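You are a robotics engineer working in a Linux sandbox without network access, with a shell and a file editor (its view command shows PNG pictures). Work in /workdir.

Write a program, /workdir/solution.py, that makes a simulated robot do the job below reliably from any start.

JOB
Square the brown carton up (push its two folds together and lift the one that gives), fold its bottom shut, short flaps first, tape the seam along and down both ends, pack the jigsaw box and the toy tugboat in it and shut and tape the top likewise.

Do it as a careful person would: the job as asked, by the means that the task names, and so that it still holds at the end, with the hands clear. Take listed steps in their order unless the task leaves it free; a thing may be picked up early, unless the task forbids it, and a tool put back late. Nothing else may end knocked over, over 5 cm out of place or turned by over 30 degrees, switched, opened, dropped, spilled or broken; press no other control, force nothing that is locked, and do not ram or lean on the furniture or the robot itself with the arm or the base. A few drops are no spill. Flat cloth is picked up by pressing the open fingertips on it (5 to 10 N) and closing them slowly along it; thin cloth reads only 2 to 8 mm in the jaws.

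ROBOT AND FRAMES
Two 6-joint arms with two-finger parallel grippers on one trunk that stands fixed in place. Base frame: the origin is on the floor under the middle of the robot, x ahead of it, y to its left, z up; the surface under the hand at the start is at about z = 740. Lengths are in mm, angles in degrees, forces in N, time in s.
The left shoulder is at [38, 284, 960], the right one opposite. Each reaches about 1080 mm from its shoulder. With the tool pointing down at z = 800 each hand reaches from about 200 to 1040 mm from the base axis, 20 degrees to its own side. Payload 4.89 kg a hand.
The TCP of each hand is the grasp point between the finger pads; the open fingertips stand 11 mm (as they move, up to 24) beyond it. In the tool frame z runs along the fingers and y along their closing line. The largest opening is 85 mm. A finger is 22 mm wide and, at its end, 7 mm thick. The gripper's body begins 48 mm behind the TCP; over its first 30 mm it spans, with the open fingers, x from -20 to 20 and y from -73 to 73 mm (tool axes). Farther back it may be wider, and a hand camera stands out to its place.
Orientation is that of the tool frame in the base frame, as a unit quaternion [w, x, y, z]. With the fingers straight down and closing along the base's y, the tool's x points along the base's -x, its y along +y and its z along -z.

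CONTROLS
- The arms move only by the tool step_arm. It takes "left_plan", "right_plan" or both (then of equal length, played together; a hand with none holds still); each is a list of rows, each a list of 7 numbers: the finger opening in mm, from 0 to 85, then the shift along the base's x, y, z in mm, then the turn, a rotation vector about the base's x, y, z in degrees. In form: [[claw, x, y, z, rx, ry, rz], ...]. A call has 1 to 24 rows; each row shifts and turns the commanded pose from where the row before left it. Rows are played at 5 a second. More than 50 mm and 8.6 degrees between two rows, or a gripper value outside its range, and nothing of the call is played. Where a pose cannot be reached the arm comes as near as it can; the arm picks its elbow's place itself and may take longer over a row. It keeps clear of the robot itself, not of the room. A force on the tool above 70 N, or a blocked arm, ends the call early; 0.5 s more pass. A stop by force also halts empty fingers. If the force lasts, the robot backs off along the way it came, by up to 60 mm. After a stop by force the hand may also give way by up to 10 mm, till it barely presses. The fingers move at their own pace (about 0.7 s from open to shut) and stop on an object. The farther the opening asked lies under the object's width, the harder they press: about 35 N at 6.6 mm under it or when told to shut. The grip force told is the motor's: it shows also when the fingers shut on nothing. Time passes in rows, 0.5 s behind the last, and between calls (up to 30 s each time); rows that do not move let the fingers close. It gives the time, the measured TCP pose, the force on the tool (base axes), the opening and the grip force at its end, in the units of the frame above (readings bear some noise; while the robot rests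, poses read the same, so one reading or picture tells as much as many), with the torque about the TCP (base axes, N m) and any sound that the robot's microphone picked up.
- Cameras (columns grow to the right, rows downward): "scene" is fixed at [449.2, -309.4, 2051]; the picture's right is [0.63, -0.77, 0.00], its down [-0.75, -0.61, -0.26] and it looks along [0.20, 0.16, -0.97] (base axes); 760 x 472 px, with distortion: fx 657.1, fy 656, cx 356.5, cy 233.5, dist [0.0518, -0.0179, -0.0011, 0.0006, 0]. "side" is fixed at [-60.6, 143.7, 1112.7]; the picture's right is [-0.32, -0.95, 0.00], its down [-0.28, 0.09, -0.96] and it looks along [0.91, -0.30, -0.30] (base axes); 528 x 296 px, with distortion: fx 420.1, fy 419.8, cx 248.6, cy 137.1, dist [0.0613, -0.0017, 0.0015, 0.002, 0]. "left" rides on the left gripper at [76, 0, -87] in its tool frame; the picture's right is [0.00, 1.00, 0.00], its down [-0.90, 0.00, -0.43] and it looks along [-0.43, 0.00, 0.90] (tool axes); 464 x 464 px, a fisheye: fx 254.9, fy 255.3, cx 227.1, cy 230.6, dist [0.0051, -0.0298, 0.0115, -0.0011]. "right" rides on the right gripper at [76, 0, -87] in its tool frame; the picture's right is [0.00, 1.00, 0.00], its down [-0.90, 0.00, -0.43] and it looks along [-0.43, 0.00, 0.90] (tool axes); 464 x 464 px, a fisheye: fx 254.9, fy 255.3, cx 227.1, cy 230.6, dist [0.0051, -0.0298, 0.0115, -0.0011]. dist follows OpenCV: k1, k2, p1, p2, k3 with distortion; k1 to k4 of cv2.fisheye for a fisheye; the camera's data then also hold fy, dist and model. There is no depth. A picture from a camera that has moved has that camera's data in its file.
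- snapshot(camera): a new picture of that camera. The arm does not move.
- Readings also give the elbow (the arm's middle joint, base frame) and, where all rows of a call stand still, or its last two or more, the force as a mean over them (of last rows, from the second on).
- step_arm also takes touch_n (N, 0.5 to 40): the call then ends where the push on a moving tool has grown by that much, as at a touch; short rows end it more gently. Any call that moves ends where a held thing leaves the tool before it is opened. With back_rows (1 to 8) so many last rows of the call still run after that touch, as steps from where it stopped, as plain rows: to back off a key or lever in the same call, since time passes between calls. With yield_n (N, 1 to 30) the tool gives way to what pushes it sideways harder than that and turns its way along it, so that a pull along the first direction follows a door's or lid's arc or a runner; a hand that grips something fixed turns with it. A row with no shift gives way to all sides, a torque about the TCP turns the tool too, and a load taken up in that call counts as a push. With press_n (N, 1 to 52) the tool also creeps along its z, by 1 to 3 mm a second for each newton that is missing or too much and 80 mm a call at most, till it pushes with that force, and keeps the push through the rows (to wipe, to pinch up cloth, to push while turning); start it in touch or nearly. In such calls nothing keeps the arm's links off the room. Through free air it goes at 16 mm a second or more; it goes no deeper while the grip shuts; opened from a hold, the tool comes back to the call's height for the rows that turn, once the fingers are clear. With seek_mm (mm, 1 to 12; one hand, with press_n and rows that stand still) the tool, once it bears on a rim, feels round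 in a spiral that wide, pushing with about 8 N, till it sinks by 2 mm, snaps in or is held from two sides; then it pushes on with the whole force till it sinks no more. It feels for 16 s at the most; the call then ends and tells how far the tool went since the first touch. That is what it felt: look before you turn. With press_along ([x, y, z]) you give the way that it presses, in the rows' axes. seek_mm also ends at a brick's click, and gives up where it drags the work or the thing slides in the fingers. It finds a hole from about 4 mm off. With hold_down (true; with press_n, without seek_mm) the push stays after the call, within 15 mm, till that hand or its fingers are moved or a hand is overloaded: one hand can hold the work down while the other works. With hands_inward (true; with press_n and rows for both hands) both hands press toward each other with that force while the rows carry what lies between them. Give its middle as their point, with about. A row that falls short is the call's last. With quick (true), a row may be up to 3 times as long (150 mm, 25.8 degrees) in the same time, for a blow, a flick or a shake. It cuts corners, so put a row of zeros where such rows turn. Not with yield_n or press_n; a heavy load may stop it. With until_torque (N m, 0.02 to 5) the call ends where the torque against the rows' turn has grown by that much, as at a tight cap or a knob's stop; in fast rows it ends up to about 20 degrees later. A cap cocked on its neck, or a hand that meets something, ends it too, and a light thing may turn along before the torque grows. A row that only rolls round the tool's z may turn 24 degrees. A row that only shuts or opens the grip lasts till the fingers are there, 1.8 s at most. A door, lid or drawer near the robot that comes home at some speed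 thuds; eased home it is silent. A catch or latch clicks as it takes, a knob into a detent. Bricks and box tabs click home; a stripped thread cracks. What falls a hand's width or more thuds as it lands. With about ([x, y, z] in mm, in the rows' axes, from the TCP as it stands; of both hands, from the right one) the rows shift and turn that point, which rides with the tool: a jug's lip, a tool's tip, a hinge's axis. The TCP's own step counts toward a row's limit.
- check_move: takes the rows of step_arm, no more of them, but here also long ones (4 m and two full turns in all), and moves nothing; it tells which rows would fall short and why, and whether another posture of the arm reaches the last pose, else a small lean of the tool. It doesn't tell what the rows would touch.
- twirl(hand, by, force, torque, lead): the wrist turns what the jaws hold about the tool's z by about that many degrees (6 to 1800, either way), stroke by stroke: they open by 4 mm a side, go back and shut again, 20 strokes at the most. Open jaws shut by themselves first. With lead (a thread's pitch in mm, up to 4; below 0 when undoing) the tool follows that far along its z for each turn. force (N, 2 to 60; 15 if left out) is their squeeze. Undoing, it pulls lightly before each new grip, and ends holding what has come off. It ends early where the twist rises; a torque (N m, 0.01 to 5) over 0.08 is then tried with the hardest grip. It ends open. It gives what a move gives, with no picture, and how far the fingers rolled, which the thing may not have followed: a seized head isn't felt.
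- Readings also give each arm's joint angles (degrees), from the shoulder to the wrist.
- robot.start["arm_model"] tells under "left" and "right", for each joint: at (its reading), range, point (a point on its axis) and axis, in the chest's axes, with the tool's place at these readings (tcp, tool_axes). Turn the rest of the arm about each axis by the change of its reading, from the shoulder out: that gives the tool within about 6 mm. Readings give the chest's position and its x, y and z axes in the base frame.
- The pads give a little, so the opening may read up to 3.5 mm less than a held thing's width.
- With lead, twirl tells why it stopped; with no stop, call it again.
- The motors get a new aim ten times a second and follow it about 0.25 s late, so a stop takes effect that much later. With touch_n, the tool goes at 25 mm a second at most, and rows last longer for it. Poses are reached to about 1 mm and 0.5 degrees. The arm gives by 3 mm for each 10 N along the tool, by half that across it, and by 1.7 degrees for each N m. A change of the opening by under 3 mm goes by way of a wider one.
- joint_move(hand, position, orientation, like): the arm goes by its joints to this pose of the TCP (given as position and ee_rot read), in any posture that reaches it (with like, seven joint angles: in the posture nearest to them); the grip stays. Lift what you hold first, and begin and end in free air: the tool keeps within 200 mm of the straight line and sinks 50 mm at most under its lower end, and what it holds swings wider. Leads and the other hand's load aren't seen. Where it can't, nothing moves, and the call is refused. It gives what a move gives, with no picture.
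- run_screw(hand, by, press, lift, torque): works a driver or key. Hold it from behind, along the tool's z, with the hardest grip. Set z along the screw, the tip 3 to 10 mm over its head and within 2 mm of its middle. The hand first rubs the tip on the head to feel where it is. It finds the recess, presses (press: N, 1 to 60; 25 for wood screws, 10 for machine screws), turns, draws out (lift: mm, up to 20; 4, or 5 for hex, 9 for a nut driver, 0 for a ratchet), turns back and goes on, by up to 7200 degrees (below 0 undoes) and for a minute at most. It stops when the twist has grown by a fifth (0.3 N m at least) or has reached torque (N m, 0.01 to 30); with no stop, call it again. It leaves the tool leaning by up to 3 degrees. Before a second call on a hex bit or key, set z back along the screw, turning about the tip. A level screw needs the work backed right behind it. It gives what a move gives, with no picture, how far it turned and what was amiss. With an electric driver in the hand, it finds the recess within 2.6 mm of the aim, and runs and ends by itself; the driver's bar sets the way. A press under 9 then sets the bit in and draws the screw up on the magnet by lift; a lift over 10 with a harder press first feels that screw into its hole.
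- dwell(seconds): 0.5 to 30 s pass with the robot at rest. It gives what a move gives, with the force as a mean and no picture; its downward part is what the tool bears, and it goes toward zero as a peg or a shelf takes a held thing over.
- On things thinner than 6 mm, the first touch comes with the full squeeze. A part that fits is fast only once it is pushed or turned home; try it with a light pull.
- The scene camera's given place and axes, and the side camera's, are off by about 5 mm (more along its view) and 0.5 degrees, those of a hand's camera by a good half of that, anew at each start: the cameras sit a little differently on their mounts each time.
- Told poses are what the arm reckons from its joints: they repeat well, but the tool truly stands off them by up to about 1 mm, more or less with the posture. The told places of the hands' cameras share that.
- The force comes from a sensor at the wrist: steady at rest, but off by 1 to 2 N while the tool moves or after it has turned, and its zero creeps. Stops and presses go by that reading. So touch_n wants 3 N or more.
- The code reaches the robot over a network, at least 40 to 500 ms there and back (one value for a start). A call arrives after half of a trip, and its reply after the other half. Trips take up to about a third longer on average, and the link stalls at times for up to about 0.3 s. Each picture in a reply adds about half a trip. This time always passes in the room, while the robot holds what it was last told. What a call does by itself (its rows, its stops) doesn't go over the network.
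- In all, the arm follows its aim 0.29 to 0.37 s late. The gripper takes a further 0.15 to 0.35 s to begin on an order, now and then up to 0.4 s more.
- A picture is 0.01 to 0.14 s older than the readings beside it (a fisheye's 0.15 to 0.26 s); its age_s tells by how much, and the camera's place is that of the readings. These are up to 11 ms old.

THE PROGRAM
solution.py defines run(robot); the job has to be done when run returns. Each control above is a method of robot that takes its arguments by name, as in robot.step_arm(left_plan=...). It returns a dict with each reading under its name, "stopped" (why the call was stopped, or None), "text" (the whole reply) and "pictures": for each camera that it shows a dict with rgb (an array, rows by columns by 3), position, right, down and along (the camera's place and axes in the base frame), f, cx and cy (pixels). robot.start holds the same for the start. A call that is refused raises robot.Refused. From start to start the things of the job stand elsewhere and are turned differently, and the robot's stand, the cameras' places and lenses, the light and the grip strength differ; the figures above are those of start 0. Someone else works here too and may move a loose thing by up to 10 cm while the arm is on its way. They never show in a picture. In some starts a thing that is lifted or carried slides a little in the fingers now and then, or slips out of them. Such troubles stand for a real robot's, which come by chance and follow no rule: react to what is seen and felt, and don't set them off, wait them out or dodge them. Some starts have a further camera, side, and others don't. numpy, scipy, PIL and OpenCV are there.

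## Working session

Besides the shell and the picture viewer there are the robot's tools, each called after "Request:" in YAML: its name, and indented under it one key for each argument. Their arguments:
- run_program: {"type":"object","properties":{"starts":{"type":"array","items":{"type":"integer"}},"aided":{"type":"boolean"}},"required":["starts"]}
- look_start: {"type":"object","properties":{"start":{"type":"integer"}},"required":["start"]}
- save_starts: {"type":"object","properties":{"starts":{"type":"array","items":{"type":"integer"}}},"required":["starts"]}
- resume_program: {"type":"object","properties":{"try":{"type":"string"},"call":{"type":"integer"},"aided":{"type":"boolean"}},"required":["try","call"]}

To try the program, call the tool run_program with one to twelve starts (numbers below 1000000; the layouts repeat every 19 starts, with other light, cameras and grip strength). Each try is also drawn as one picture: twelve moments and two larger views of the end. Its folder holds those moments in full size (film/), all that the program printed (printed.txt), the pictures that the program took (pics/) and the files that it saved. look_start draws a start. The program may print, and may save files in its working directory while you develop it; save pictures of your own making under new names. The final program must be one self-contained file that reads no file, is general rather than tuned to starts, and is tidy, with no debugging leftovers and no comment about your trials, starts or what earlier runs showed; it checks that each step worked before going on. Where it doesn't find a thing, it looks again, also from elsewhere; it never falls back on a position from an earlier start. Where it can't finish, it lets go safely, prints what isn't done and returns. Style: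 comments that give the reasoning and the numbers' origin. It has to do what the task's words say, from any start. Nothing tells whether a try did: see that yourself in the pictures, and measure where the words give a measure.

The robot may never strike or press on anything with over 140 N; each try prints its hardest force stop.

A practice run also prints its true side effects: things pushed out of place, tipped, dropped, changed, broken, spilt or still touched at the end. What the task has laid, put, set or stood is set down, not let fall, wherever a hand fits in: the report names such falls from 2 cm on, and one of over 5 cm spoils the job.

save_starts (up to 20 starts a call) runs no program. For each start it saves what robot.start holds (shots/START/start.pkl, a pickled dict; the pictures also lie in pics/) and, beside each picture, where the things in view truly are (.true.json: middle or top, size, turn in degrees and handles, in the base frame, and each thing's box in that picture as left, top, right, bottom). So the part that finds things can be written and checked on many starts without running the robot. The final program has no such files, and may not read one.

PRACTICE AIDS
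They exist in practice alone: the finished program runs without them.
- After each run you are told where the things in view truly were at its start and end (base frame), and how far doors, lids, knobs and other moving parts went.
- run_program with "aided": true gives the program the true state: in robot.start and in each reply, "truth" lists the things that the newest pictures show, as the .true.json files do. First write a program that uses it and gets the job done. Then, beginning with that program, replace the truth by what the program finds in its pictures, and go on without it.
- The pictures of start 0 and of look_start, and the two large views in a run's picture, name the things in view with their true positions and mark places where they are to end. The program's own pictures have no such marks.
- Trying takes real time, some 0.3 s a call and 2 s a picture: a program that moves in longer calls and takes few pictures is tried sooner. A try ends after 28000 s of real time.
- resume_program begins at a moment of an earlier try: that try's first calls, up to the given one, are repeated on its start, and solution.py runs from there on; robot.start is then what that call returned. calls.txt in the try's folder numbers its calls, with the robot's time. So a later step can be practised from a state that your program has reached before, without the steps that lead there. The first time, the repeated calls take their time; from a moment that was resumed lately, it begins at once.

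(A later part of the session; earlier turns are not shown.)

```bash
cd /workdir; cat src/p4_arms.py; cat src/p1_geom.py
```

```text
# ---------------------------------------------------------------- moving the arms

class Slipped(Failed):
    """What a hand was holding has left it."""


# Out of the scene camera's way and high over everything on the table.
PARKED = {'left': Aim(np.array([400.0, 400.0, 1130.0]), frame(-UP, heading(180)), 85),
          'right': Aim(np.array([380.0, -560.0, 1130.0]), frame(-UP, heading(180)), 85)}


def turn_between(first, second):
    return Rotation.from_matrix(second @ first.T).as_rotvec(degrees=True)


class Arms:
    """The robot's two arms: absolute moves, collision-free travel, forces and pictures."""

    def __init__(self, robot, room):
        self.robot, self.room = robot, room
        self.reading = robot.start
        self.aims = {hand: self.pose(hand) for hand in HANDS}   # where the hands are meant to be
        self.told = dict(self.aims)                             # what the robot's next rows start from
        self.loads = {}     # for each hand that holds something, that thing as balls
        self.sounds = []
        self.camera_errors = {}
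        self.random = np.random.RandomState(0)

    def pose(self, hand):
        w, x, y, z = self.reading[hand + '_ee_rot']
        return Aim(np.array(self.reading[hand + '_position'], float), Rotation.from_quat([x, y, z, w]).as_matrix(),
                   float(np.clip(self.reading[hand + '_finger_gap'], 0, 85)))

    def force(self, hand):
        return np.array(self.reading[hand + '_wrist_force'], float)

    def joints(self, hand):
        return np.delete(np.array(self.reading[hand + '_joint angles'], float), 2)  # the third isn't there

    def balls(self, hand, q=None, gap=None):
        return balls(hand, self.joints(hand) if q is None else q, self.pose(hand).gap if gap is None else gap,
                     self.loads.get(hand, NO_LOAD))

    def _call(self, control, **arguments):
        try:
            reply = getattr(self.robot, control)(**arguments)
        except self.robot.Refused as refusal:
            raise Failed(f'the robot refused a call ({refusal})') from None
        self.sounds += re.findall(r'heard: ([^\n]*)', reply['text'])
        return reply

    def view(self, camera):
        picture = self._call('snapshot', camera=camera)['pictures'][camera]
        view = View(picture, [self.balls(hand)[:FIRST_FINGER + 6] for hand in HANDS])
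        view.correct(self.camera_errors.get(camera, np.zeros(6)))
        return view

    def wait(self, seconds):
        self.reading = self._call('dwell', seconds=seconds)

    def _rows(self, steps, stride):
        """Cut steps into the ends of rows, for every hand that has to move."""
        displaced = [hand for hand in HANDS if self.told[hand] is not self.aims[hand]]
        here = {hand: self.told[hand] for hand in HANDS if hand in displaced or any(hand in step for step in steps)}
        rows = []
        for step in steps:
            goal = {hand: step.get(hand, self.aims[hand]) for hand in here}
            self.aims.update(goal)
            turns = {hand: turn_between(here[hand].R, goal[hand].R) for hand in here}
            count = int(np.ceil(max(max(norm(goal[hand].p - here[hand].p) / stride, norm(turns[hand]) / 8, 1e-6)
                                    for hand in here)))
            for k in np.arange(1, count) / count:
                rows.append({hand: Aim(here[hand].p + k * (goal[hand].p - here[hand].p),
                                       Rotation.from_rotvec(k * turns[hand], degrees=True).as_matrix() @ here[hand].R,
                                       goal[hand].gap) for hand in here})
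            rows.append(goal)
            here = goal
        return rows

    def move(self, *steps, stride=45.0, touch=None, settle=0):
        """Go through the steps in straight lines, stride mm a row.

        With touch, stop where a hand meets that force, and tell whether one did. settle adds still
        rows, after which the forces read true and a picture is sharp.
        """
        rows = self._rows(steps, stride)
        rows += rows[-1:] * settle
        for _ in range(len(rows) // 24 + 6):
            if not rows:
                return False
            chunk, rows = rows[:24], rows[24:]
            ends = {hand: [self.told[hand]] + [row[hand] for row in chunk] for hand in chunk[0]}
            plans = {hand + '_plan': [[float(b.gap), *map(float, b.p - a.p), *map(float, turn_between(a.R, b.R))]
                                      for a, b in zip(line, line[1:])] for hand, line in ends.items()}
            self.reading = self._call('step_arm', **plans, **({'touch_n': touch} if touch else {}))
            self.told.update(chunk[-1])
            text = self.reading['text']
            if not self.reading['stopped'] and not re.search('short by|out of reach', text):
                continue
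            # A stop makes the robot forget both hands' aims, and with them any pressing.
            for hand in HANDS if self.reading['stopped'] else chunk[0]:
                self.told[hand] = self.pose(hand)._replace(gap=self.told[hand].gap)
            stop = re.search(r'stopped in row (\d+) \((\w+) hand\): ([^;\n]*)', text)
            row, stopper, why = (min(int(stop[1]), len(chunk)), stop[2], stop[3]) if stop else (0, None, '')
            if 'held thing left' in why and stopper not in self.loads:
                # This is also told when open fingers merely stop pressing on something: go on.
                rows = self._rows(chunk[row - 1:] + rows, max(stride, 20) * 1.05)
                continue
            self.aims.update({hand: self.told[hand] for hand in HANDS if any(hand in step for step in steps)})
            if 'held thing left' in why:
                raise Slipped(f'the {stopper} hand lost what it held')
            if 'as much as was asked' in why:
                return True
            raise Failed('an arm was stopped: ' + (why or 'it would not go all the way'))
        if rows:
            raise Failed('a move was stopped again and again')
        return False

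    def nudge(self, shifts, **options):
        return self.move({hand: self.aims[hand].plus(shift) for hand, shift in shifts.items()}, **options)

    def set_gap(self, gap, *hands):
        self.move({hand: self.aims[hand].opened(gap) for hand in hands})

    def tare(self):
        """The forces now. The sensors' zeros shift by up to 10 N as the hands turn."""
        self.wait(0.5)
        return {hand: self.force(hand) for hand in HANDS}

    def _room_at(self, joints, gaps, ignore):
        arms = {hand: self.balls(hand, joints[hand], gaps.get(hand)) for hand in HANDS}
        return min([self.room.clearance(arms[hand], ignore) for hand in gaps] + [apart(*arms.values()) + 10])

    @staticmethod
    def _between(waypoints):
        """Joint angles in small steps along straight lines through the waypoints."""
        for a, b in zip(waypoints, waypoints[1:]):
            # Weighted by how far each joint moves or turns the hand, so that a step fits in one row.
            count = int(max(np.abs(b[hand] - a[hand]) @ [.3, .3, .25, .13, .13, .12] for hand in HANDS)) + 1
            for k in np.arange(1, count + 1) / count:
                yield {hand: a[hand] + k * (b[hand] - a[hand]) for hand in HANDS}

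    def _route(self, start, goals, ignore, tries):
        """Waypoints from the joint angles start to the goals that keep clear of everything, or None."""
        end = {**start, **{hand: inverse(hand, aim) for hand, aim in goals.items()}}
        gaps = {hand: max(aim.gap, self.pose(hand).gap) for hand, aim in goals.items()}
        last = self._room_at(end, gaps, ignore)
        need = min(20, self._room_at(start, gaps, ignore), last) - 2

        def changed(joints, change):
            return {hand: np.clip(q + change * (hand in goals), JOINT_MIN, JOINT_MAX) for hand, q in joints.items()}
        # Leaning the upper arm back lifts the hand; after that, try detours at random.
        lift = np.array([0, -1, 0, 0, 0, 0])
        detours = [[]] + [[changed(start, lift * a), changed(end, lift * b)] for a, b in product((0, 8, 16, 30), repeat=2)][1:]
        halfway = {hand: (start[hand] + end[hand]) / 2 for hand in HANDS}
        detours += [[changed(start, lift * self.random.uniform(0, 15)),
                     changed(halfway, lift * 12 + self.random.normal(0, 18, 6)),
                     changed(end, lift * self.random.uniform(0, 15))] for _ in range(tries)]
        for detour in detours if last > -5 else []:
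            waypoints = [start, *detour, end]
            if all(self._room_at(joints, gaps, ignore) >= need for joints in self._between(waypoints)):
                return waypoints
        return None

    def travel(self, goals, ignore=(), settle=1):
        """Take the hands through free air to the goals ({hand: Aim}), together or else one by one."""
        if any(inverse(hand, aim) is None for hand, aim in goals.items()):
            raise Failed('a place is out of reach')
        orders = [[goals]]
        if len(goals) == 2:
            for first in HANDS:
                second = OTHER[first]
                orders += [[{first: goals[first]}, {second: goals[second]}],
                           [{second: PARKED[second].opened(goals[second].gap)}, {first: goals[first]}, {second: goals[second]}]]
        for tries, order in product((0, 60), sorted(orders, key=len)):
            waypoints = [{hand: self.joints(hand) for hand in HANDS}]
            for leg in order:
                route = self._route(waypoints[-1], leg, ignore, tries)
                if route is None:
                    break
                waypoints += route[1:]
            else:
                steps = [{hand: Aim(*forward(hand, joints[hand])[:2], aim.gap) for hand, aim in goals.items()}
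                         for joints in self._between(waypoints)]
                self.move(*steps[:-1], goals, stride=48, settle=settle)
                return
        raise Failed('found no free way for the arms')

    def park(self, *hands):
        goals = {hand: PARKED[hand].opened(0 if hand in self.loads else 85) for hand in hands
                 if norm(self.pose(hand).p - PARKED[hand].p) > 5}
        if goals:
            self.travel(goals, settle=0)
"""Square up a flat carton, shut and tape its bottom, pack two toys, shut and tape its top.

Lengths are in mm, angles in degrees, forces in N, all in the robot's base frame. The sizes of the
carton, the toys, the tape gun and the leaflet are those of the things themselves; where they lie
is always taken from the cameras.
"""
import re
from collections import namedtuple
from itertools import product

import cv2
import numpy as np
from scipy.spatial.transform import Rotation

UP = np.array([0.0, 0.0, 1.0])
TABLE = 740.0
HANDS = ('left', 'right')
OTHER = {'left': 'right', 'right': 'left'}


class Failed(Exception):
    """A step could not be done; the message says which."""


# ---------------------------------------------------------------- geometry

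def sind(deg):
    return np.sin(np.radians(deg))


def cosd(deg):
    return np.cos(np.radians(deg))


def wrap(deg, period=360):
    return (deg + period / 2) % period - period / 2


def norm(v):
    return float(np.sqrt(np.dot(v, v)))


def unit(v):
    return np.asarray(v, float) / norm(v)


def cross(a, b):
    """Same as np.cross for two vectors, but many times faster, which the planner needs."""
    return np.array([a[1] * b[2] - a[2] * b[1], a[2] * b[0] - a[0] * b[2], a[0] * b[1] - a[1] * b[0]])


def heading(deg):
    return np.array([cosd(deg), sind(deg), 0.0])


def rot(axis, deg):
    x, y, z = unit(axis)
    k = np.array([[0, -z, y], [z, 0, -x], [-y, x, 0]])
    return np.eye(3) + sind(deg) * k + (1 - cosd(deg)) * k @ k


def frame(z, x):
    """Axes (as columns) with the given z and an x as near as can be to the given one."""
    z = unit(z)
    x = unit(x - z * (x @ z))
    return np.array([x, cross(z, x), z]).T


class Place(namedtuple('Place', 'x y yaw')):
    """Where a thing is on the table. Its own axes are u (along yaw), v (to the left of u) and up."""

    @property
    def u(self):
        return heading(self.yaw)

    @property
    def v(self):
        return heading(self.yaw + 90)

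    def at(self, u=0.0, v=0.0, z=TABLE):
        return np.array([self.x, self.y, z]) + u * self.u + v * self.v

    def points(self, local):
        """Base coordinates of points given as (u, v, height over the table)."""
        return self.at() + np.asarray(local, float) @ rot(UP, self.yaw).T

    def moved(self, u=0.0, v=0.0, turn=0.0):
        return Place(*self.at(u, v)[:2], self.yaw + turn)

    def toward(self, other, share):
        return Place(*(np.array(self) + share * (np.array(other) - np.array(self))))

    def distance(self, other):
        return norm(self.at() - other.at())


class Aim(namedtuple('Aim', 'p R gap')):
    """A pose of the TCP with a finger opening."""

    def plus(self, shift):
        return self._replace(p=self.p + shift)

    def back(self, mm):
        return self.plus(-mm * self.R[:, 2])

    def opened(self, gap):
        return self._replace(gap=gap)


def cuboid(u, v, z):
    """Corners of a block that spans the three given ranges."""
    return np.array(list(product(u, v, z)), float)


def both(half):
    return -half, half


# ---------------------------------------------------------------- the arms

# Link lengths as robot.start["arm_model"] gives them. The joints are, in order: base, shoulder,
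# elbow and the wrist's pitch, yaw and roll. Beyond about 157 the elbow brings the wrist against
# the upper arm, and the wrist's yaw brings the hand against the forearm; near 0 the wrist locks.
UPPER_ARM, FOREARM, WRIST_TO_TCP = 425.0, 392.0, 242.0
JOINT_MIN = np.array([-170, -95, 2, -66, 10, -175])
JOINT_MAX = np.array([170, 112, 157, 273, 155, 175])
HAND_CAMERA = np.array([76.0, 0.0, -87.0])
FINGER_HALF_WIDTH = 10.5


def tip_reach(gap):
    """How far the fingertips stand beyond the TCP; they move forward as they close."""
    return np.interp(gap, [0, 25, 60, 85], [24, 22, 18.5, 11])


def arm_base(hand):
    side = 1 if hand == 'right' else -1
    return side, np.array([60.0, -420.0 * side, 960.0])


def forward(hand, q):
    """TCP position, tool axes and the arm's joints (shoulder to wrist centre) for joint angles q."""
    side, base = arm_base(hand)
    out, left = heading(side * q[0]), heading(side * q[0] + 90)
    inward = side * left
    pitch = q[1] + q[2] - q[3]
    upper = UPPER_ARM * (out * sind(q[1]) + UP * cosd(q[1]))
    elbow = base + 7 * inward + upper
    wrist1 = elbow + FOREARM * (out * sind(q[1] + q[2]) + UP * cosd(q[1] + q[2]))
    wrist2 = wrist1 + 127 * inward
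    link = out * cosd(pitch) - UP * sind(pitch)
    z = inward * cosd(q[4]) - cross(link, left) * sind(q[4])
    x = -link * cosd(q[5]) + side * cross(link, z) * sind(q[5])
    wrist = wrist2 + 100 * link
    shoulder = base + 138 * inward
    chain = np.array([shoulder, shoulder + upper, elbow, wrist1, wrist2, wrist])
    return wrist + WRIST_TO_TCP * z, np.array([x, cross(z, x), z]).T, chain


def inverse(hand, aim):
    """Joint angles for a pose, in the elbow-up posture that the arms start in; None if too far."""
    side, base = arm_base(hand)
    x, z = aim.R[:, 0], aim.R[:, 2]
    d = aim.p - WRIST_TO_TCP * z - base
    radius = np.hypot(d[0], d[1])
    if radius < 140:
        return None
    swing = np.degrees(np.arctan2(d[1], d[0]) - side * np.arcsin(134 / radius))
    out, left = heading(swing), heading(swing + 90)
    link = unit(cross(z, left) + 1e-9)
    far, high = (d - 100 * link) @ out, (d - 100 * link)[2]
    bend = (far ** 2 + high ** 2 - UPPER_ARM ** 2 - FOREARM ** 2) / (2 * UPPER_ARM * FOREARM)
    if abs(bend) > 1:
        return None
    elbow = np.degrees(np.arccos(bend))
    shoulder = np.degrees(np.arctan2(far, high)
                          - np.arctan2(FOREARM * sind(elbow), UPPER_ARM + FOREARM * bend))
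    pitch = np.degrees(np.arctan2(-link[2], link @ out))
    return np.array([side * swing, shoulder, elbow, wrap(shoulder + elbow - pitch - 104) + 104,
                     np.degrees(np.arccos(np.clip(side * z @ left, -1, 1))),
                     np.degrees(np.arctan2(side * x @ cross(link, z), -x @ link))])


def joint_room(q):
    """How far the joints are from their ends and the arm from full stretch, as a length."""
    span = np.sqrt(UPPER_ARM ** 2 + FOREARM ** 2 + 2 * UPPER_ARM * FOREARM * cosd(q[2]))
    return min(3 * np.minimum(q - JOINT_MIN, JOINT_MAX - q).min(), 1.5 * (UPPER_ARM + FOREARM - span - 3))


# The arm as a row of balls: (place along the chain of joints, radius) ...
ARM_BALLS = np.array([(0, 62), (.2, 56), (.4, 56), (.6, 56), (.8, 56), (1, 60), (2, 60), (2.2, 46),
                      (2.4, 44), (2.6, 44), (2.8, 44), (3, 48), (3.5, 44), (4, 46), (4.5, 44), (5, 46)])
ARM_WEIGHTS = np.maximum(0, 1 - np.abs(ARM_BALLS[:, :1] - np.arange(6)))
# ... and the hand likewise (tool x, y, z, radius): its body, its camera and its knuckles.
HAND_BALLS = np.array([(0, 0, -200, 48), (0, 0, -160, 50), (0, 0, -122, 50), (50, 0, -104, 22),
                       (75, 0, -94, 22), (0, -52, -64, 21), (0, 0, -66, 22), (0, 52, -64, 21)], float)
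UPPER, LOWER, OUTER = slice(0, 5), slice(7, None), slice(13, None)
FIRST_FINGER = len(ARM_BALLS) + len(HAND_BALLS)
NO_LOAD = np.zeros((0, 4))


def balls(hand, q, gap, load=NO_LOAD):
    """The arm as balls (x, y, z, radius), ending with the fingers and with what they carry."""
    p, R, chain = forward(hand, q)
    fingers = [(0, s * (gap / 2 + out), z, r) for s in (-1, 1)
               for out, z, r in ((4, tip_reach(gap) - 8, 9), (8, -8, 12), (17, -32, 14))]
    tool = np.vstack([HAND_BALLS, fingers, load])
    return np.vstack([np.column_stack([ARM_WEIGHTS @ chain, ARM_BALLS[:, 1]]),
                      np.column_stack([p + tool[:, :3] @ R.T, tool[:, 3]])])


def apart(a, b):
    """The least distance between two sets of balls."""
    d = a[:, None, :3] - b[None, :, :3]
    return (np.sqrt((d * d).sum(2)) - a[:, None, 3] - b[None, :, 3]).min()


class Room:
    """What stands on the table, as upright blocks, and the table's edges."""

    def __init__(self):
        self.blocks = {}
        self.edges = []     # (inward normal, offset): normal . point - offset is > 0 on the table

    def put(self, name, place, *blocks):
        """Enter a thing; each block is a set of corners in the thing's own frame."""
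        self.blocks[name] = [(place.points((b.min(0) + b.max(0)) / 2), rot(UP, place.yaw), np.ptp(b, axis=0) / 2)
                             for b in blocks]

    def shift(self, by, but):
        """Move everything that has been entered, but for one thing."""
        for name in set(self.blocks) - {but}:
            self.blocks[name] = [(centre + by, axes, half) for centre, axes, half in self.blocks[name]]
        self.edges = [(normal, offset + normal @ by) for normal, offset in self.edges]

    def remove(self, name):
        self.blocks.pop(name, None)

    def gap(self, points, radii=0.0, ignore=()):
        """The least distance from these points (or balls) to any thing."""
        least = 1e3
        for name, blocks in self.blocks.items():
            if name not in ignore:
                for centre, axes, half in blocks:
                    d = np.maximum(np.abs((points - centre) @ axes) - half, 0)
                    least = min(least, (np.sqrt((d * d).sum(1)) - radii).min())
        return least

    def inside(self, points):
        """How far the outermost of these points is inside the table's edges."""
        return min([(points @ normal - offset).min() for normal, offset in self.edges], default=1e3)

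    def clearance(self, arm, ignore=(), at_work=False):
        """An arm's distance to the table, the things, its own upper arm and the robot's column.

        At work the fingers and their load are meant to come down to the table.
        """
        lower = arm[LOWER]
        high = arm[LOWER.start:FIRST_FINGER] if at_work else lower
        return min((high[:, 2] - high[:, 3]).min() - TABLE,
                   self.gap(lower[:, :3], lower[:, 3], ignore),
                   apart(arm[OUTER], arm[UPPER]),
                   (np.hypot(lower[:, 0], lower[:, 1]) - lower[:, 3]).min() - 45)

    def margin(self, steps, ignore=('carton',), loads=None, floor=-1e3):
        """The least room, of any kind, along a list of steps ({hand: Aim}); under 0 it can't be done.

        Gives up as soon as the result is known to be under floor.
        """
        least, joints, arms = 1e3, {}, {}
        for step in steps:
            for hand, aim in step.items():
                q = inverse(hand, aim)
                if q is None or abs(q[5] - joints.get(hand, q)[5]) > 150:     # the roll can't wrap round
                    return -1e3
                joints[hand] = q
                arms[hand] = balls(hand, q, aim.gap, (loads or {}).get(hand, NO_LOAD))
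                least = min(least, joint_room(q), self.clearance(arms[hand], ignore, at_work=True))
            if len(arms) == 2:
                # The arms' places are known far better than the things', so less room will do here.
                least = min(least, 3 * (apart(arms['left'], arms['right']) + 5))
            if least < floor:
                break
        return least

    def best(self, options, steps_of, enough=25, floor=-1e3, **kw):
        """(margin, option) for the first option with enough room, else for the one with the most."""
        top = (floor, None)
        for option in options:
            margin = self.margin(steps_of(option), floor=top[0], **kw)
            if margin > top[0]:
                top = (margin, option)
            if margin >= enough:
                break
        return top
```

```bash
cd /workdir; cat src/p2_vision.py; cat dev/ed.py dev/mk.py dev/build.py dev/l.sh dev/lay.py dev/t.py dev/why.py
```

```text
# ---------------------------------------------------------------- seeing

def ramp(value, low, high):
    return np.clip((value - low) / (high - low), 0, 1)


class View:
    """One picture, with its camera and with masks of the colours that matter.

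    Colours are told by the logarithms of red over green and of green over blue, less those of the
    grey table. That takes out shadows, exposure and each camera's colour cast. In these terms the
    card is (0.12, 0.26) and the wooden floor (0.28, 0.12); tape, toys and gun are far stronger.
    """

    def __init__(self, picture, arms=()):
        self.eye = np.array(picture['position'], float)
        self.axes = np.array([picture[k] for k in ('right', 'down', 'along')], float)
        self.focal = np.array([picture['f'], picture.get('fy', picture['f'])])
        self.centre = np.array([picture['cx'], picture['cy']])
        self.fisheye = picture.get('model') == 'fisheye'
        self.dist = np.array(picture.get('dist', [0.0] * 5), float)
        rgb = cv2.GaussianBlur(np.asarray(picture['rgb'], np.float32), (0, 0), 0.7) + 3
        self.light = np.log(rgb.mean(2))
        chroma = np.log(rgb[..., :2] / rgb[..., 1:])
        self.red, self.yellow = np.moveaxis(chroma - self._grey(chroma[rgb.min(2) > 60]), 2, 0)
        # Nothing is known where it is black (fingers, the fisheye's rim) or behind an arm.
        hidden = (rgb.max(2) < 34).astype(np.uint8)
        for ball in (ball for arm in arms for ball in arm):
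            away = norm(ball[:3] - self.eye)
            if away > 1.5 * ball[3] and (ball[:3] - self.eye) @ self.axes[2] > 0.3 * away:
                middle = tuple(int(c) for c in np.clip(self.project(ball[:3]), -5000, 5000))
                cv2.circle(hidden, middle, int(self.focal[0] * np.arcsin(ball[3] / away) * 1.25), 1, -1)
        self.known = cv2.dilate(hidden, np.ones((3, 3), np.uint8)) == 0
        self.masks = {}

    def correct(self, error):
        """Move the camera by a shift (mm) and a turn (degrees) along its own axes."""
        self.eye = self.eye + error[:3] @ self.axes
        self.axes = Rotation.from_rotvec(error[3:], degrees=True).as_matrix().T @ self.axes

    @staticmethod
    def _grey(chroma):
        """The commonest of the nearly neutral colours."""
        pale = chroma[::5][((chroma[::5] > -0.1) & (chroma[::5] < 0.27)).all(1)]
        if len(pale) < 100:
            return np.float32([0.09, 0.09])
        grey = np.median(pale, 0)
        for _ in range(6):
            near = np.linalg.norm(pale - grey, axis=1) < 0.07
            if near.any():
                grey = pale[near].mean(0)
        return grey

    def mask(self, colour):
        """1 where the picture has this colour, 0 where not, NaN where it can't tell."""
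        if colour not in self.masks:
            r, y = self.red, self.yellow
            if colour == 'card':        # with tape on it or not; the sum is 0 for both table and floor
                m = ramp(y - 0.45 * r, 0.04, 0.16) * ramp(r, -0.12, -0.04)
            elif colour == 'tape':
                m = ramp(y, 0.45, 0.65) * ramp(r, 0.2, 0.3)
            elif colour == 'red':
                m = ramp(r - 0.5 * y, 0.45, 0.75)
            elif colour == 'green':
                m = self._filled(ramp(-r, 0.12, 0.4) * ramp(y, 0.0, 0.15))
            elif colour == 'blue':
                m = self._filled(ramp(-y, 0.12, 0.35) * ramp(-r, 0.05, 0.2))
            elif colour == 'floor':
                m = ramp(r - 0.46 * y, 0.07, 0.17) * ramp(-r, -0.7, -0.5) * ramp(-y, -0.35, -0.25)
            else:                       # white: paper is about 1.4 times as bright as the table
                m = 2.5 * self.light * np.ones_like(r) - 3 * np.abs(y) - 3 * np.abs(r)
            self.masks[colour] = np.where(self.known, m, np.nan).astype(np.float32)
        return self.masks[colour]

    def _filled(self, m):
        """Print, glare and the boat's cabin are holes in a toy's colour: fill each patch's hull."""
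        solid = cv2.morphologyEx(((m > 0.5) & self.known).astype(np.uint8), cv2.MORPH_CLOSE, np.ones((5, 5), np.uint8))
        for contour in cv2.findContours(solid, cv2.RETR_EXTERNAL, cv2.CHAIN_APPROX_SIMPLE)[0]:
            cv2.fillConvexPoly(solid, cv2.convexHull(contour), 1)
        return np.maximum(m, cv2.erode(solid, np.ones((3, 3), np.uint8)))

    def project(self, points):
        d = (points - self.eye) @ self.axes.T
        flat, depth, k = d[..., :2], d[..., 2:], self.dist
        if self.fisheye:
            r = np.linalg.norm(flat, axis=-1, keepdims=True) + 1e-9
            t = np.minimum(np.arctan2(r, depth), 1.45)
            s = t * t
            flat = flat / r * t * (1 + s * (k[0] + s * (k[1] + s * (k[2] + s * k[3]))))
        else:
            flat = np.clip(flat / np.maximum(depth, 1e-3), -1.2, 1.2)
            s = (flat * flat).sum(-1, keepdims=True)
            skew = np.array([k[3], k[2]])
            flat = flat * (1 + s * (k[0] + s * (k[1] + s * k[4])) + 2 * (flat @ skew)[..., None]) + s * skew
        return flat * self.focal + self.centre

    def sample(self, colour, points):
        """The colour's mask at the places where these points (a 2-D array of them) show."""
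        pixels = self.project(points).astype(np.float32)
        return cv2.remap(self.mask(colour), pixels, None, cv2.INTER_LINEAR, borderValue=np.nan)


# The table top within the arms' reach, as a grid with cells of GRID mm.
GRID = 5.0
GRID_POINTS = np.stack(np.meshgrid(np.arange(150, 1400, GRID), np.arange(-900, 800, GRID), [TABLE],
                                   indexing='ij'), -1)[:, :, 0]

# A thing's looks: convex parts (corners as u, v, height) of one colour, and its period in yaw.
Shape = namedtuple('Shape', 'parts colour period')
Sighting = namedtuple('Sighting', 'place match seen')


def outline(shape, place, eye):
    """Points along the shape's outline as seen from eye, and the way out at each, in its own frame."""
    eye = (eye - place.at()) @ rot(UP, place.yaw)
    spacing = np.ptp(np.vstack(shape.parts), axis=0).max() / 26
    points, normals, cones = [], [], []
    for part in shape.parts:
        sight = part.mean(0) - eye
        d = (part - eye) @ frame(sight, np.array([0.83, 0.55, 0.09]))
        flat = (d[:, :2] / np.maximum(d[:, 2:], 1) * norm(sight)).astype(np.float32)
        ring = cv2.convexHull(flat, returnPoints=False)[:, 0]
        first, second = part[ring], part[np.roll(ring, -1)]
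        sides = np.cross(second - first, first - eye)
        sides *= -np.sign(sides @ sight)[:, None] / (np.linalg.norm(sides, axis=1, keepdims=True) + 1e-9)
        cones.append(sides)
        for a, b, side in zip(first, second, sides):
            count = int(round(norm(cross(b - a, unit(a + b - 2 * eye))) / spacing))
            points += [a + (k + 0.5) / count * (b - a) for k in range(count)]
            normals += [side] * count
    points, normals = np.array(points), np.array(normals)

    def covered(mm):
        return np.any([((points + mm * normals - eye) @ sides.T < 0).all(1) for sides in cones], axis=0)
    # Keep only the points that have the thing on one side and nothing of it on the other.
    keep = covered(-2) & covered(-6) & ~covered(1) & ~covered(6)
    return points[keep], normals[keep]


def contrast(views, shape, place, trials, widths):
    """For each trial (x, y, yaw) near place: how much more of the colour lies just inside the
    outline than just outside, and what share of the outline can be seen at all."""
    score, seen = np.zeros(len(trials)), np.zeros(len(trials))
    c, s = cosd(trials[:, 2:]), sind(trials[:, 2:])
    for view in views:
        points, normals = outline(shape, place, view.eye)
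        for width in widths:
            local = np.vstack([points - width * normals, points + width * normals])
            world = np.stack([trials[:, :1] + c * local[:, 0] - s * local[:, 1],
                              trials[:, 1:2] + s * local[:, 0] + c * local[:, 1],
                              TABLE + local[:, 2] + 0 * c], -1)
            inner, outer = np.split(view.sample(shape.colour, world), 2, axis=1)
            step = np.clip(inner - outer, -1, 1)
            score += np.nan_to_num(step).mean(1)
            seen += np.isfinite(step).mean(1)
    return score / (len(views) * len(widths)), seen / (len(views) * len(widths))


def judge(views, shape, place):
    """How well the outline fits at place, to within the few mm that shapes and cameras are known."""
    score, seen = contrast(views, shape, place, np.array([place]), (3.0, 5.0, 7.0))
    return Sighting(place, score[0] / max(seen[0], 0.4), seen[0])


def refine(views, shape, place, width=12.0):
    """Fit the outline ever more finely, starting about width mm off."""
    arm = np.linalg.norm(np.vstack(shape.parts)[:, :2], axis=1).max() * 0.7
    moves = np.array(list(product((0, -1, 1, -2, 2), repeat=3)), float) * [1, 1, np.degrees(1 / arm)]
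    pixel = min(norm(view.eye - place.at()) / view.focal[0] for view in views)
    for size in width * 0.6 ** np.arange(7):
        trials = np.array(place) + moves * size / 2
        reach = max(size, 2.5 * pixel, 3.0)
        place = Place(*trials[contrast(views, shape, place, trials, (reach / 3, reach * 2 / 3, reach))[0].argmax()])
    return judge(views, shape, place)


def search(views, shape, seeds, yaws, spread):
    """The best sighting within spread mm of any seed (x, y), at any of these yaws."""
    step = min(14.0, np.ptp(np.vstack(shape.parts), axis=0).max() / 10)
    shifts = np.array(list(product(np.arange(-spread, spread + 1, step), repeat=2)))
    found = []
    for seed, yaw in product(seeds, yaws):
        trials = np.column_stack([seed + shifts, np.full(len(shifts), yaw)])
        score = contrast(views, shape, Place(*seed, yaw), trials, (step,))[0]
        found.append((score.max(), Place(*trials[score.argmax()])))
    fits = [refine(views, shape, place, step) for _, place in sorted(found, reverse=True)[:5]]
    return max(fits, key=lambda fit: fit.match * min(fit.seen, 0.8), default=None)


def calibrate(views, shape, place):
    """Find how the hands' cameras sit on their mounts, from {hand: [views]} of one thing.

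    A camera's error turns with the hand while the thing stays put, so views with the hand rolled
    opposite ways tell the two apart. Returns the thing's place and {hand: error for View.correct}.
    """
    # Unknowns: the thing's shift and turn, then each camera's. Their likely sizes keep the fit sane.
    likely = np.array([30, 30, 5] + [3, 3, 3, 0.3, 0.3, 0.3] * len(views))
    total = np.zeros(len(likely))
    for reach in (16, 10, 6, 5):
        rows, offsets = [np.diag(1 / likely)], [-total / likely]
        for k, view in ((k, view) for k, hand in enumerate(views) for view in views[hand]):
            points, normals = outline(shape, place, view.eye)
            points, normals = place.points(points), normals @ rot(UP, place.yaw).T
            across = view.sample(shape.colour, points + np.linspace(-reach, reach, 21)[:, None, None] * normals)
            clean = np.isfinite(across).all(0) & (across[:3].min(0) > 0.7) & (across[-3:].max(0) < 0.3)
            # How the outline moves outward in the picture with each unknown.
            row = np.zeros((len(points), len(likely)))
            row[:, :2] = normals[:, :2]
            row[:, 2] = np.radians(np.cross(points - place.at(), normals)[:, 2])
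            row[:, 3 + 6 * k:6 + 6 * k] = -normals @ view.axes.T
            row[:, 6 + 6 * k:9 + 6 * k] = -np.radians(np.cross(points - view.eye, normals) @ view.axes.T)
            offset = (across.mean(0) - 0.5) * 2.1 * reach
            weight = 0.5 / (1 + (offset[clean] / (reach / 3)) ** 2) ** 0.5
            rows.append(row[clean] * weight[:, None])
            offsets.append(offset[clean] * weight)
        step = np.linalg.lstsq(np.vstack(rows), np.concatenate(offsets), rcond=None)[0]
        total += step
        place = Place(*(place + step[:3]))
        for k, hand in enumerate(views):
            for view in views[hand]:
                view.correct(step[3 + 6 * k:9 + 6 * k])
    return place, dict(zip(views, total[3:].reshape(-1, 6)))


def patches(view, shape, limit=4):
    """Middles (x, y) of those patches of the shape's colour whose size is nearest to the shape's."""
    part = np.vstack(shape.parts) if shape.colour == 'card' else shape.parts[0]
    grid = GRID_POINTS + UP * part[:, 2].max() * 0.8
    solid = (np.nan_to_num(view.sample(shape.colour, grid)) > 0.5).astype(np.uint8)
    _, _, stats, middles = cv2.connectedComponentsWithStats(solid)
    size = np.log(stats[1:, cv2.CC_STAT_AREA] * GRID ** 2 / cv2.contourArea(cv2.convexHull(np.float32(part[:, :2]))))
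    return [GRID_POINTS[0, 0, :2] + GRID * middles[1 + i][::-1]
            for i in np.argsort(np.abs(size))[:limit] if -1.6 < size[i] < 1.6]


def table_edges(view, known_spot):
    """The straight borders between table and floor, as (inward normal, offset), the longest first."""
    floor = view.sample('floor', GRID_POINTS)
    # Colours blend into the floor's along the rim of anything red: drop such thin lines.
    broad = cv2.morphologyEx(np.nan_to_num(floor), cv2.MORPH_OPEN, np.ones((4, 4), np.uint8))
    slope = np.stack(np.gradient(cv2.GaussianBlur(broad + 0 * floor, (5, 5), 1.0)), -1)
    steep = np.nan_to_num(np.linalg.norm(slope, axis=-1)) > 0.1
    points, slope = GRID_POINTS[steep], slope[steep]
    lines = []
    for angle in range(360):
        inward = heading(angle)
        drop, depth = -slope @ inward[:2], (known_spot - points) @ inward
        facing = (drop > cosd(25) * np.linalg.norm(slope, axis=1)) & (depth > 60)
        # Summed over a strip, the drop of the floor's mask is the length of the border within it.
        lengths = np.bincount((depth[facing] / GRID).astype(int), drop[facing] * GRID, 160)[:160]
        lengths = np.convolve(lengths, np.ones(4), 'same')
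        lines.append((lengths.max(), angle, known_spot @ inward - lengths.argmax() * GRID))
    longest = max(lines)[1]
    sides = [max(line for line in lines if abs(wrap(line[1] - longest - turn)) <= 2) for turn in (0, 90, -90)]
    return [(heading(angle), offset) for length, angle, offset in sides if length > 100]


# ---------------------------------------------------------------- the things

# The carton, measured between the middles of its 3.5 mm board. It lies flat as two layers; the
# lower one has the front wall at its left. u runs from the left fold to the right one.
HALF_LONG, HALF_WIDE, BOARD = 112.0, 77.0, 3.5
HALF_WALL, FLAP = 56.5, 75.0
HALF_TUBE = HALF_WALL + FLAP
LONG_HINGES, SHORT_HINGES = 220.0, 150.0    # between the walls' hinge lines, inside the board
FLAP_INSET = 4.0            # a flap is this much narrower than its wall, on either side
SHORT_HINGE_DROP = 4.0      # the short flaps hinge lower, so that the long ones shut over them
LONG_FLAP_HALF = LONG_HINGES / 2 - FLAP_INSET
FLAT_CARTON = Shape([cuboid(both(186), both(HALF_TUBE), (0, 10))], 'card', 180)
SLOT_U = -35.0      # the slots between the upper layer's flaps


def panels(opening, upper=(0, 0), lower=(0, 0)):
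    """Walls and flaps of the carton, standing, about its middle.

    upper and lower are the angles of the (long, short) flaps at either end: 0 is open, 90 shut.
    """
    parts = []
    long_wall, short_wall = heading(0) * LONG_HINGES / 2, heading(opening) * SHORT_HINGES / 2
    for kind, (wall, offset) in enumerate(((long_wall, short_wall), (short_wall, long_wall))):
        along, hinge = unit(wall), HALF_WALL - kind * SHORT_HINGE_DROP
        for middle in (offset, -offset):
            out = unit(middle - along * (middle @ along))
            parts.append(middle + cuboid(both(norm(wall)), (0, BOARD), both(hinge)) @ [along, out, UP])
            for end, angle in ((UP, upper[kind]), (-UP, lower[kind])):
                axes = [along, out * cosd(angle) + end * sind(angle), end * cosd(angle) - out * sind(angle)]
                parts.append(middle + end * hinge + cuboid(both(norm(wall) - FLAP_INSET), (0, BOARD), (0, FLAP)) @ axes)
    return parts


def lying_tube(opening):
    """The opened carton, lying on its front wall."""
    middle = UP * (SHORT_HINGES / 2 * sind(opening) + BOARD)
    return Shape([part[:, [0, 2, 1]] + middle for part in panels(opening)], 'card', 360)


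def standing_box(hinge, long=90, short=90, opening=90):
    """The squared carton; its upper long flaps hinge at z = hinge, and the flaps there are at these angles."""
    lower = (90, 90) if hinge - TABLE < HALF_TUBE else (0, 0)
    return Shape([part + UP * (hinge - TABLE - HALF_WALL) for part in panels(opening, (long, short), lower)],
                 'card', 180)


JIGSAW = Shape([cuboid(both(65), both(27.5), (0, 40))], 'green', 180)
# The hull from the stern to the bow, at deck height and where it stands on the table.
HULL = np.array([(u, side * v) for u, v in ((-53, 15), (-25, 20), (8, 22.5), (32, 15), (53, 1)) for side in (-1, 1)])
TUGBOAT = Shape([np.vstack([np.column_stack([HULL, np.full(len(HULL), 22.0)]),
                            np.column_stack([HULL * [0.85, 0.8], np.zeros(len(HULL))])])], 'blue', 360)

# The gun lies on its side, u toward its nose. Red are the hub of its roll and its handle.
GUN_MIDDLE = 29.0                               # height of its middle plane
GUN_HUB = np.array([36.5, 7.0, 0.0])            # from here on: about that plane
GUN_ROLLER = np.array([141.5, -50.5, 0.0])
GUN = Shape([np.array([GUN_HUB + 34 * heading(a) + UP * 2 * GUN_MIDDLE for a in range(0, 360, 20)]),
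             cuboid((-153, -28), (-28, -6), (GUN_MIDDLE - 14, GUN_MIDDLE + 14))], 'red', 360)
GUN_BLOCKS = (cuboid((-20, 95), (-50, 63), (0, 58)), cuboid((95, 155), (-64, -10), (0, 58)),
              cuboid((-154, -20), (-30, -4), (0, 46)))

# The leaflet is a board that leans back from its foot (its place) over a plate.
LEAFLET = Shape([np.array([(u, v, z) for u in both(210) for v, z in ((0, 0), (96, 265))], float)], 'white', 360)
LEAFLET_BLOCKS = [cuboid(both(210), (32 * k, 195), (0, 89 * (k + 1))) for k in range(3)]
BEHIND_LEAFLET = cuboid(both(1500), (280, 400), (0, 1200))      # kept clear, for the room's wall
def sub(p,pairs):
    p='/workdir/src/'+p; s=open(p).read()
    for a,b in pairs:
        if isinstance(a,tuple): i=s.index(a[0]); j=s.index(a[1],i+1); s=s[:i]+b+s[j:]
        else:
            assert a in s,a
            s=s.replace(a,b)
    open(p,'w').write(s)
#!/usr/bin/env python3
"mk.py [last=N] [run step] : dev build of solution.py; with run+step resumes from that checkpoint"
import sys,glob,base64,pickle,os
sys.path.insert(0,'/workdir/dev'); from rd import *
a=sys.argv[1:]; last=None; wd=2400
for x in list(a):
    if x.startswith('last='): last=int(x[5:]); a.remove(x)
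    if x.startswith('wd='): wd=int(x[3:]); a.remove(x)
res=None; trace=[]
for x in list(a):
    if x.startswith('trace='): trace=x[6:].split(','); a.remove(x)
if a:
    run=rundirs(a[0])[0]; b=open(f'{run}/ck{a[1]}.pkl','rb').read(); res=base64.b64encode(b).decode(); print('resume',os.path.basename(run),'call',pickle.loads(b)['n'])
open('/workdir/dev/cfg.py','w').write(f'WATCHDOG={wd}\nLAST={last}\nTRACE={trace}\nRESUME={res!r}\n')
os.system('/workdir/dev/build.py cfg.py hook.py')
#!/usr/bin/env python3
"build.py [devfile] : src/p*.py -> dev/sol.py (importable) and ../solution.py"
import glob,sys
s=''.join(open(f).read() for f in sorted(glob.glob('/workdir/src/p[0-9]*.py')))
open('/workdir/dev/sol.py','w').write(s)
if len(sys.argv)>1:
    if sys.argv[1]!='final':
        for f in sys.argv[1:]: s+='\n'+open('/workdir/dev/'+f).read()
    compile(s,'solution.py','exec'); open('/workdir/solution.py','w').write(s)
#!/usr/bin/env python3
"l.sh [run[.start]] [grep regex]"
import sys,re,os; sys.path.insert(0,'/workdir/dev'); from rd import *
a=sys.argv[1:]; x=a.pop(0) if a and re.fullmatch(r'[\d.]+',a[0]) else None
for d in rundirs(x):
    print('#####',os.path.basename(d))
    if os.path.exists(d+'/log.txt'):
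        for l in open(d+'/log.txt'):
            if not a or re.search(a[0],l): print(l.rstrip())
    if os.path.exists(d+'/printed.txt'): print(open(d+'/printed.txt').read()[-600:],end='')
from tv import *
import pickle,os
def layouts():
    if os.path.exists('lay.pkl'): return pickle.load(open('lay.pkl','rb'))
    out=[]
    for i in range(19):
        S=cam.start(i); T=cam.truth(i); V=View(S['pictures']['scene'],arms(S)); d={n:tplace(T,n) for n in('brown carton','jigsaw box','toy tugboat','red tape gun')}
        C=d['brown carton']; f=search([V],FLAT_CARTON,[C.at()[:2]],[C.yaw],20).place; e=C.at()-f.at()
        L=search([V],LEAFLET,[C.at(0,0)[:2]+330*heading(a)[:2] for a in(C.yaw+60,C.yaw+120)],C.yaw+np.arange(-48,49,6),140).place
        d['leaflet']=Place(L.x+e[0],L.y+e[1],{8:-93,16:-3}.get(i,-48))
        if d['red tape gun'] is None:
            g=search([V],GUN,patches(V,GUN),np.arange(0,360,12),45).place; d['red tape gun']=Place(g.x+e[0],g.y+e[1],g.yaw)
        if i==13: d['red tape gun']=Place(1040,-330,35)
        if i==15: d['red tape gun']=Place(960,-320,55)
        out.append({k:tuple(v) for k,v in d.items()})
    pickle.dump(out,open('lay.pkl','wb')); return out
def room_of(i):
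    d={k:Place(*v) for k,v in layouts()[i].items()}; r=Room()
    r.put('jigsaw box',d['jigsaw box'],*JIGSAW.parts); r.put('toy tugboat',d['toy tugboat'],cuboid(both(54),both(23),(0,46))); r.put('gun',d['red tape gun'],*GUN_BLOCKS); r.put('leaflet',d['leaflet'],*LEAFLET_BLOCKS)
    n=d['leaflet'].v; r.edges=[(n,d['leaflet'].at()@n-468),(d['leaflet'].u,d['leaflet'].at()@d['leaflet'].u-480)]
    return r,d
if __name__=='__main__':
    import sys
    for i in map(int,sys.argv[1:]):
        r,d=room_of(i); P=Planner(r); C=d['brown carton']; t0=time.time(); sq=P.squaring(C.moved(-75)); g=on_gun(d['red tape gun'])
        gm=r.margin([{'right':g.back(80)},{'right':g},{'right':g.plus(UP*200)}],ignore=('gun',)); r.remove('gun'); res=[]
        r.put('gun',d['red tape gun'],*GUN_BLOCKS)
        for dx,dy,yaw in product(range(-210,151,30),range(-180,211,30),range(-50,21,10)):
            b=Place(C.x+dx,C.y+dy,yaw); m=P.spot_margin(b,0)
            if m>0: res.append((round(m),round(b.x),round(b.y),yaw))
        res.sort(reverse=True); print(i,'sq %.0f gun %.0f'%(sq,gm),len(res),res[:4],'yaws',sorted({x[3] for x in res}),'%.0fs'%(time.time()-t0),flush=True)
from lay import *
import sys
class R: pass
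for i in map(int,sys.argv[1:]):
    r,d=room_of(i); rb=R(); rb.start=S=cam.start(i); job=Job(rb); job.room.blocks=r.blocks; job.room.edges=r.edges; job.places['carton']=C=d['brown carton']; t0=time.time()
    try: t=job.plan_standing(C.moved(-75)); m=job.plan.standing(t.moved(13)); st=job.plan.carrying(t.moved(13),job.spot); s=f'spot {np.round(job.spot)} m{job.plan.spot_margin(job.spot,0):.0f} land {np.round(t)} m{m[0]:.0f} p{m[1].first} carry {st[0]:.0f} {st[1]} moved {t.distance(C.moved(-75)):.0f}'
    except Failed as e: s=str(e)
    t1=time.time(); V=View(S['pictures']['scene'],arms(S)); lf=d['leaflet']
    print(i,s,'%.0fs'%(t1-t0),flush=True)
from lay import *
def explain(r,steps,ignore=('carton',),loads={}):
    arms={}
    for k,s in enumerate(steps):
        t=f'  {k}'
        for h,a in s.items():
            q=inverse(h,a)
            if q is None: t+=f' {h} UNREACH {np.round(a.p)}'; continue
            A=arms[h]=balls(h,q,a.gap,loads.get(h,NO_LOAD)); lo=A[LOWER]; hi=A[7:FIRST_FINGER]
            t+=f' {h[0]} q{np.round(q).astype(int).tolist()} j{joint_room(q):.0f} tab{(hi[:,2]-hi[:,3]).min()-740:.0f} obs{r.gap(lo[:,:3],lo[:,3],ignore):.0f} self{apart(A[OUTER],A[UPPER]):.0f}'
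        if len(arms)==2: t+=' aa%.0f'%apart(arms['left'],arms['right'])
        print(t)
class Ex(Room):
    def margin(s,steps,ignore=('carton',),loads=None,floor=-1e3):
        if s.v>0: s.v-=1; explain(s,steps,ignore,loads or {})
        return Room.margin(s,steps,ignore,loads,floor)
def ex(i):
    r,d=room_of(i); e=Ex(); e.blocks=r.blocks; e.edges=r.edges; e.v=0; return e,d,Planner(e)
```

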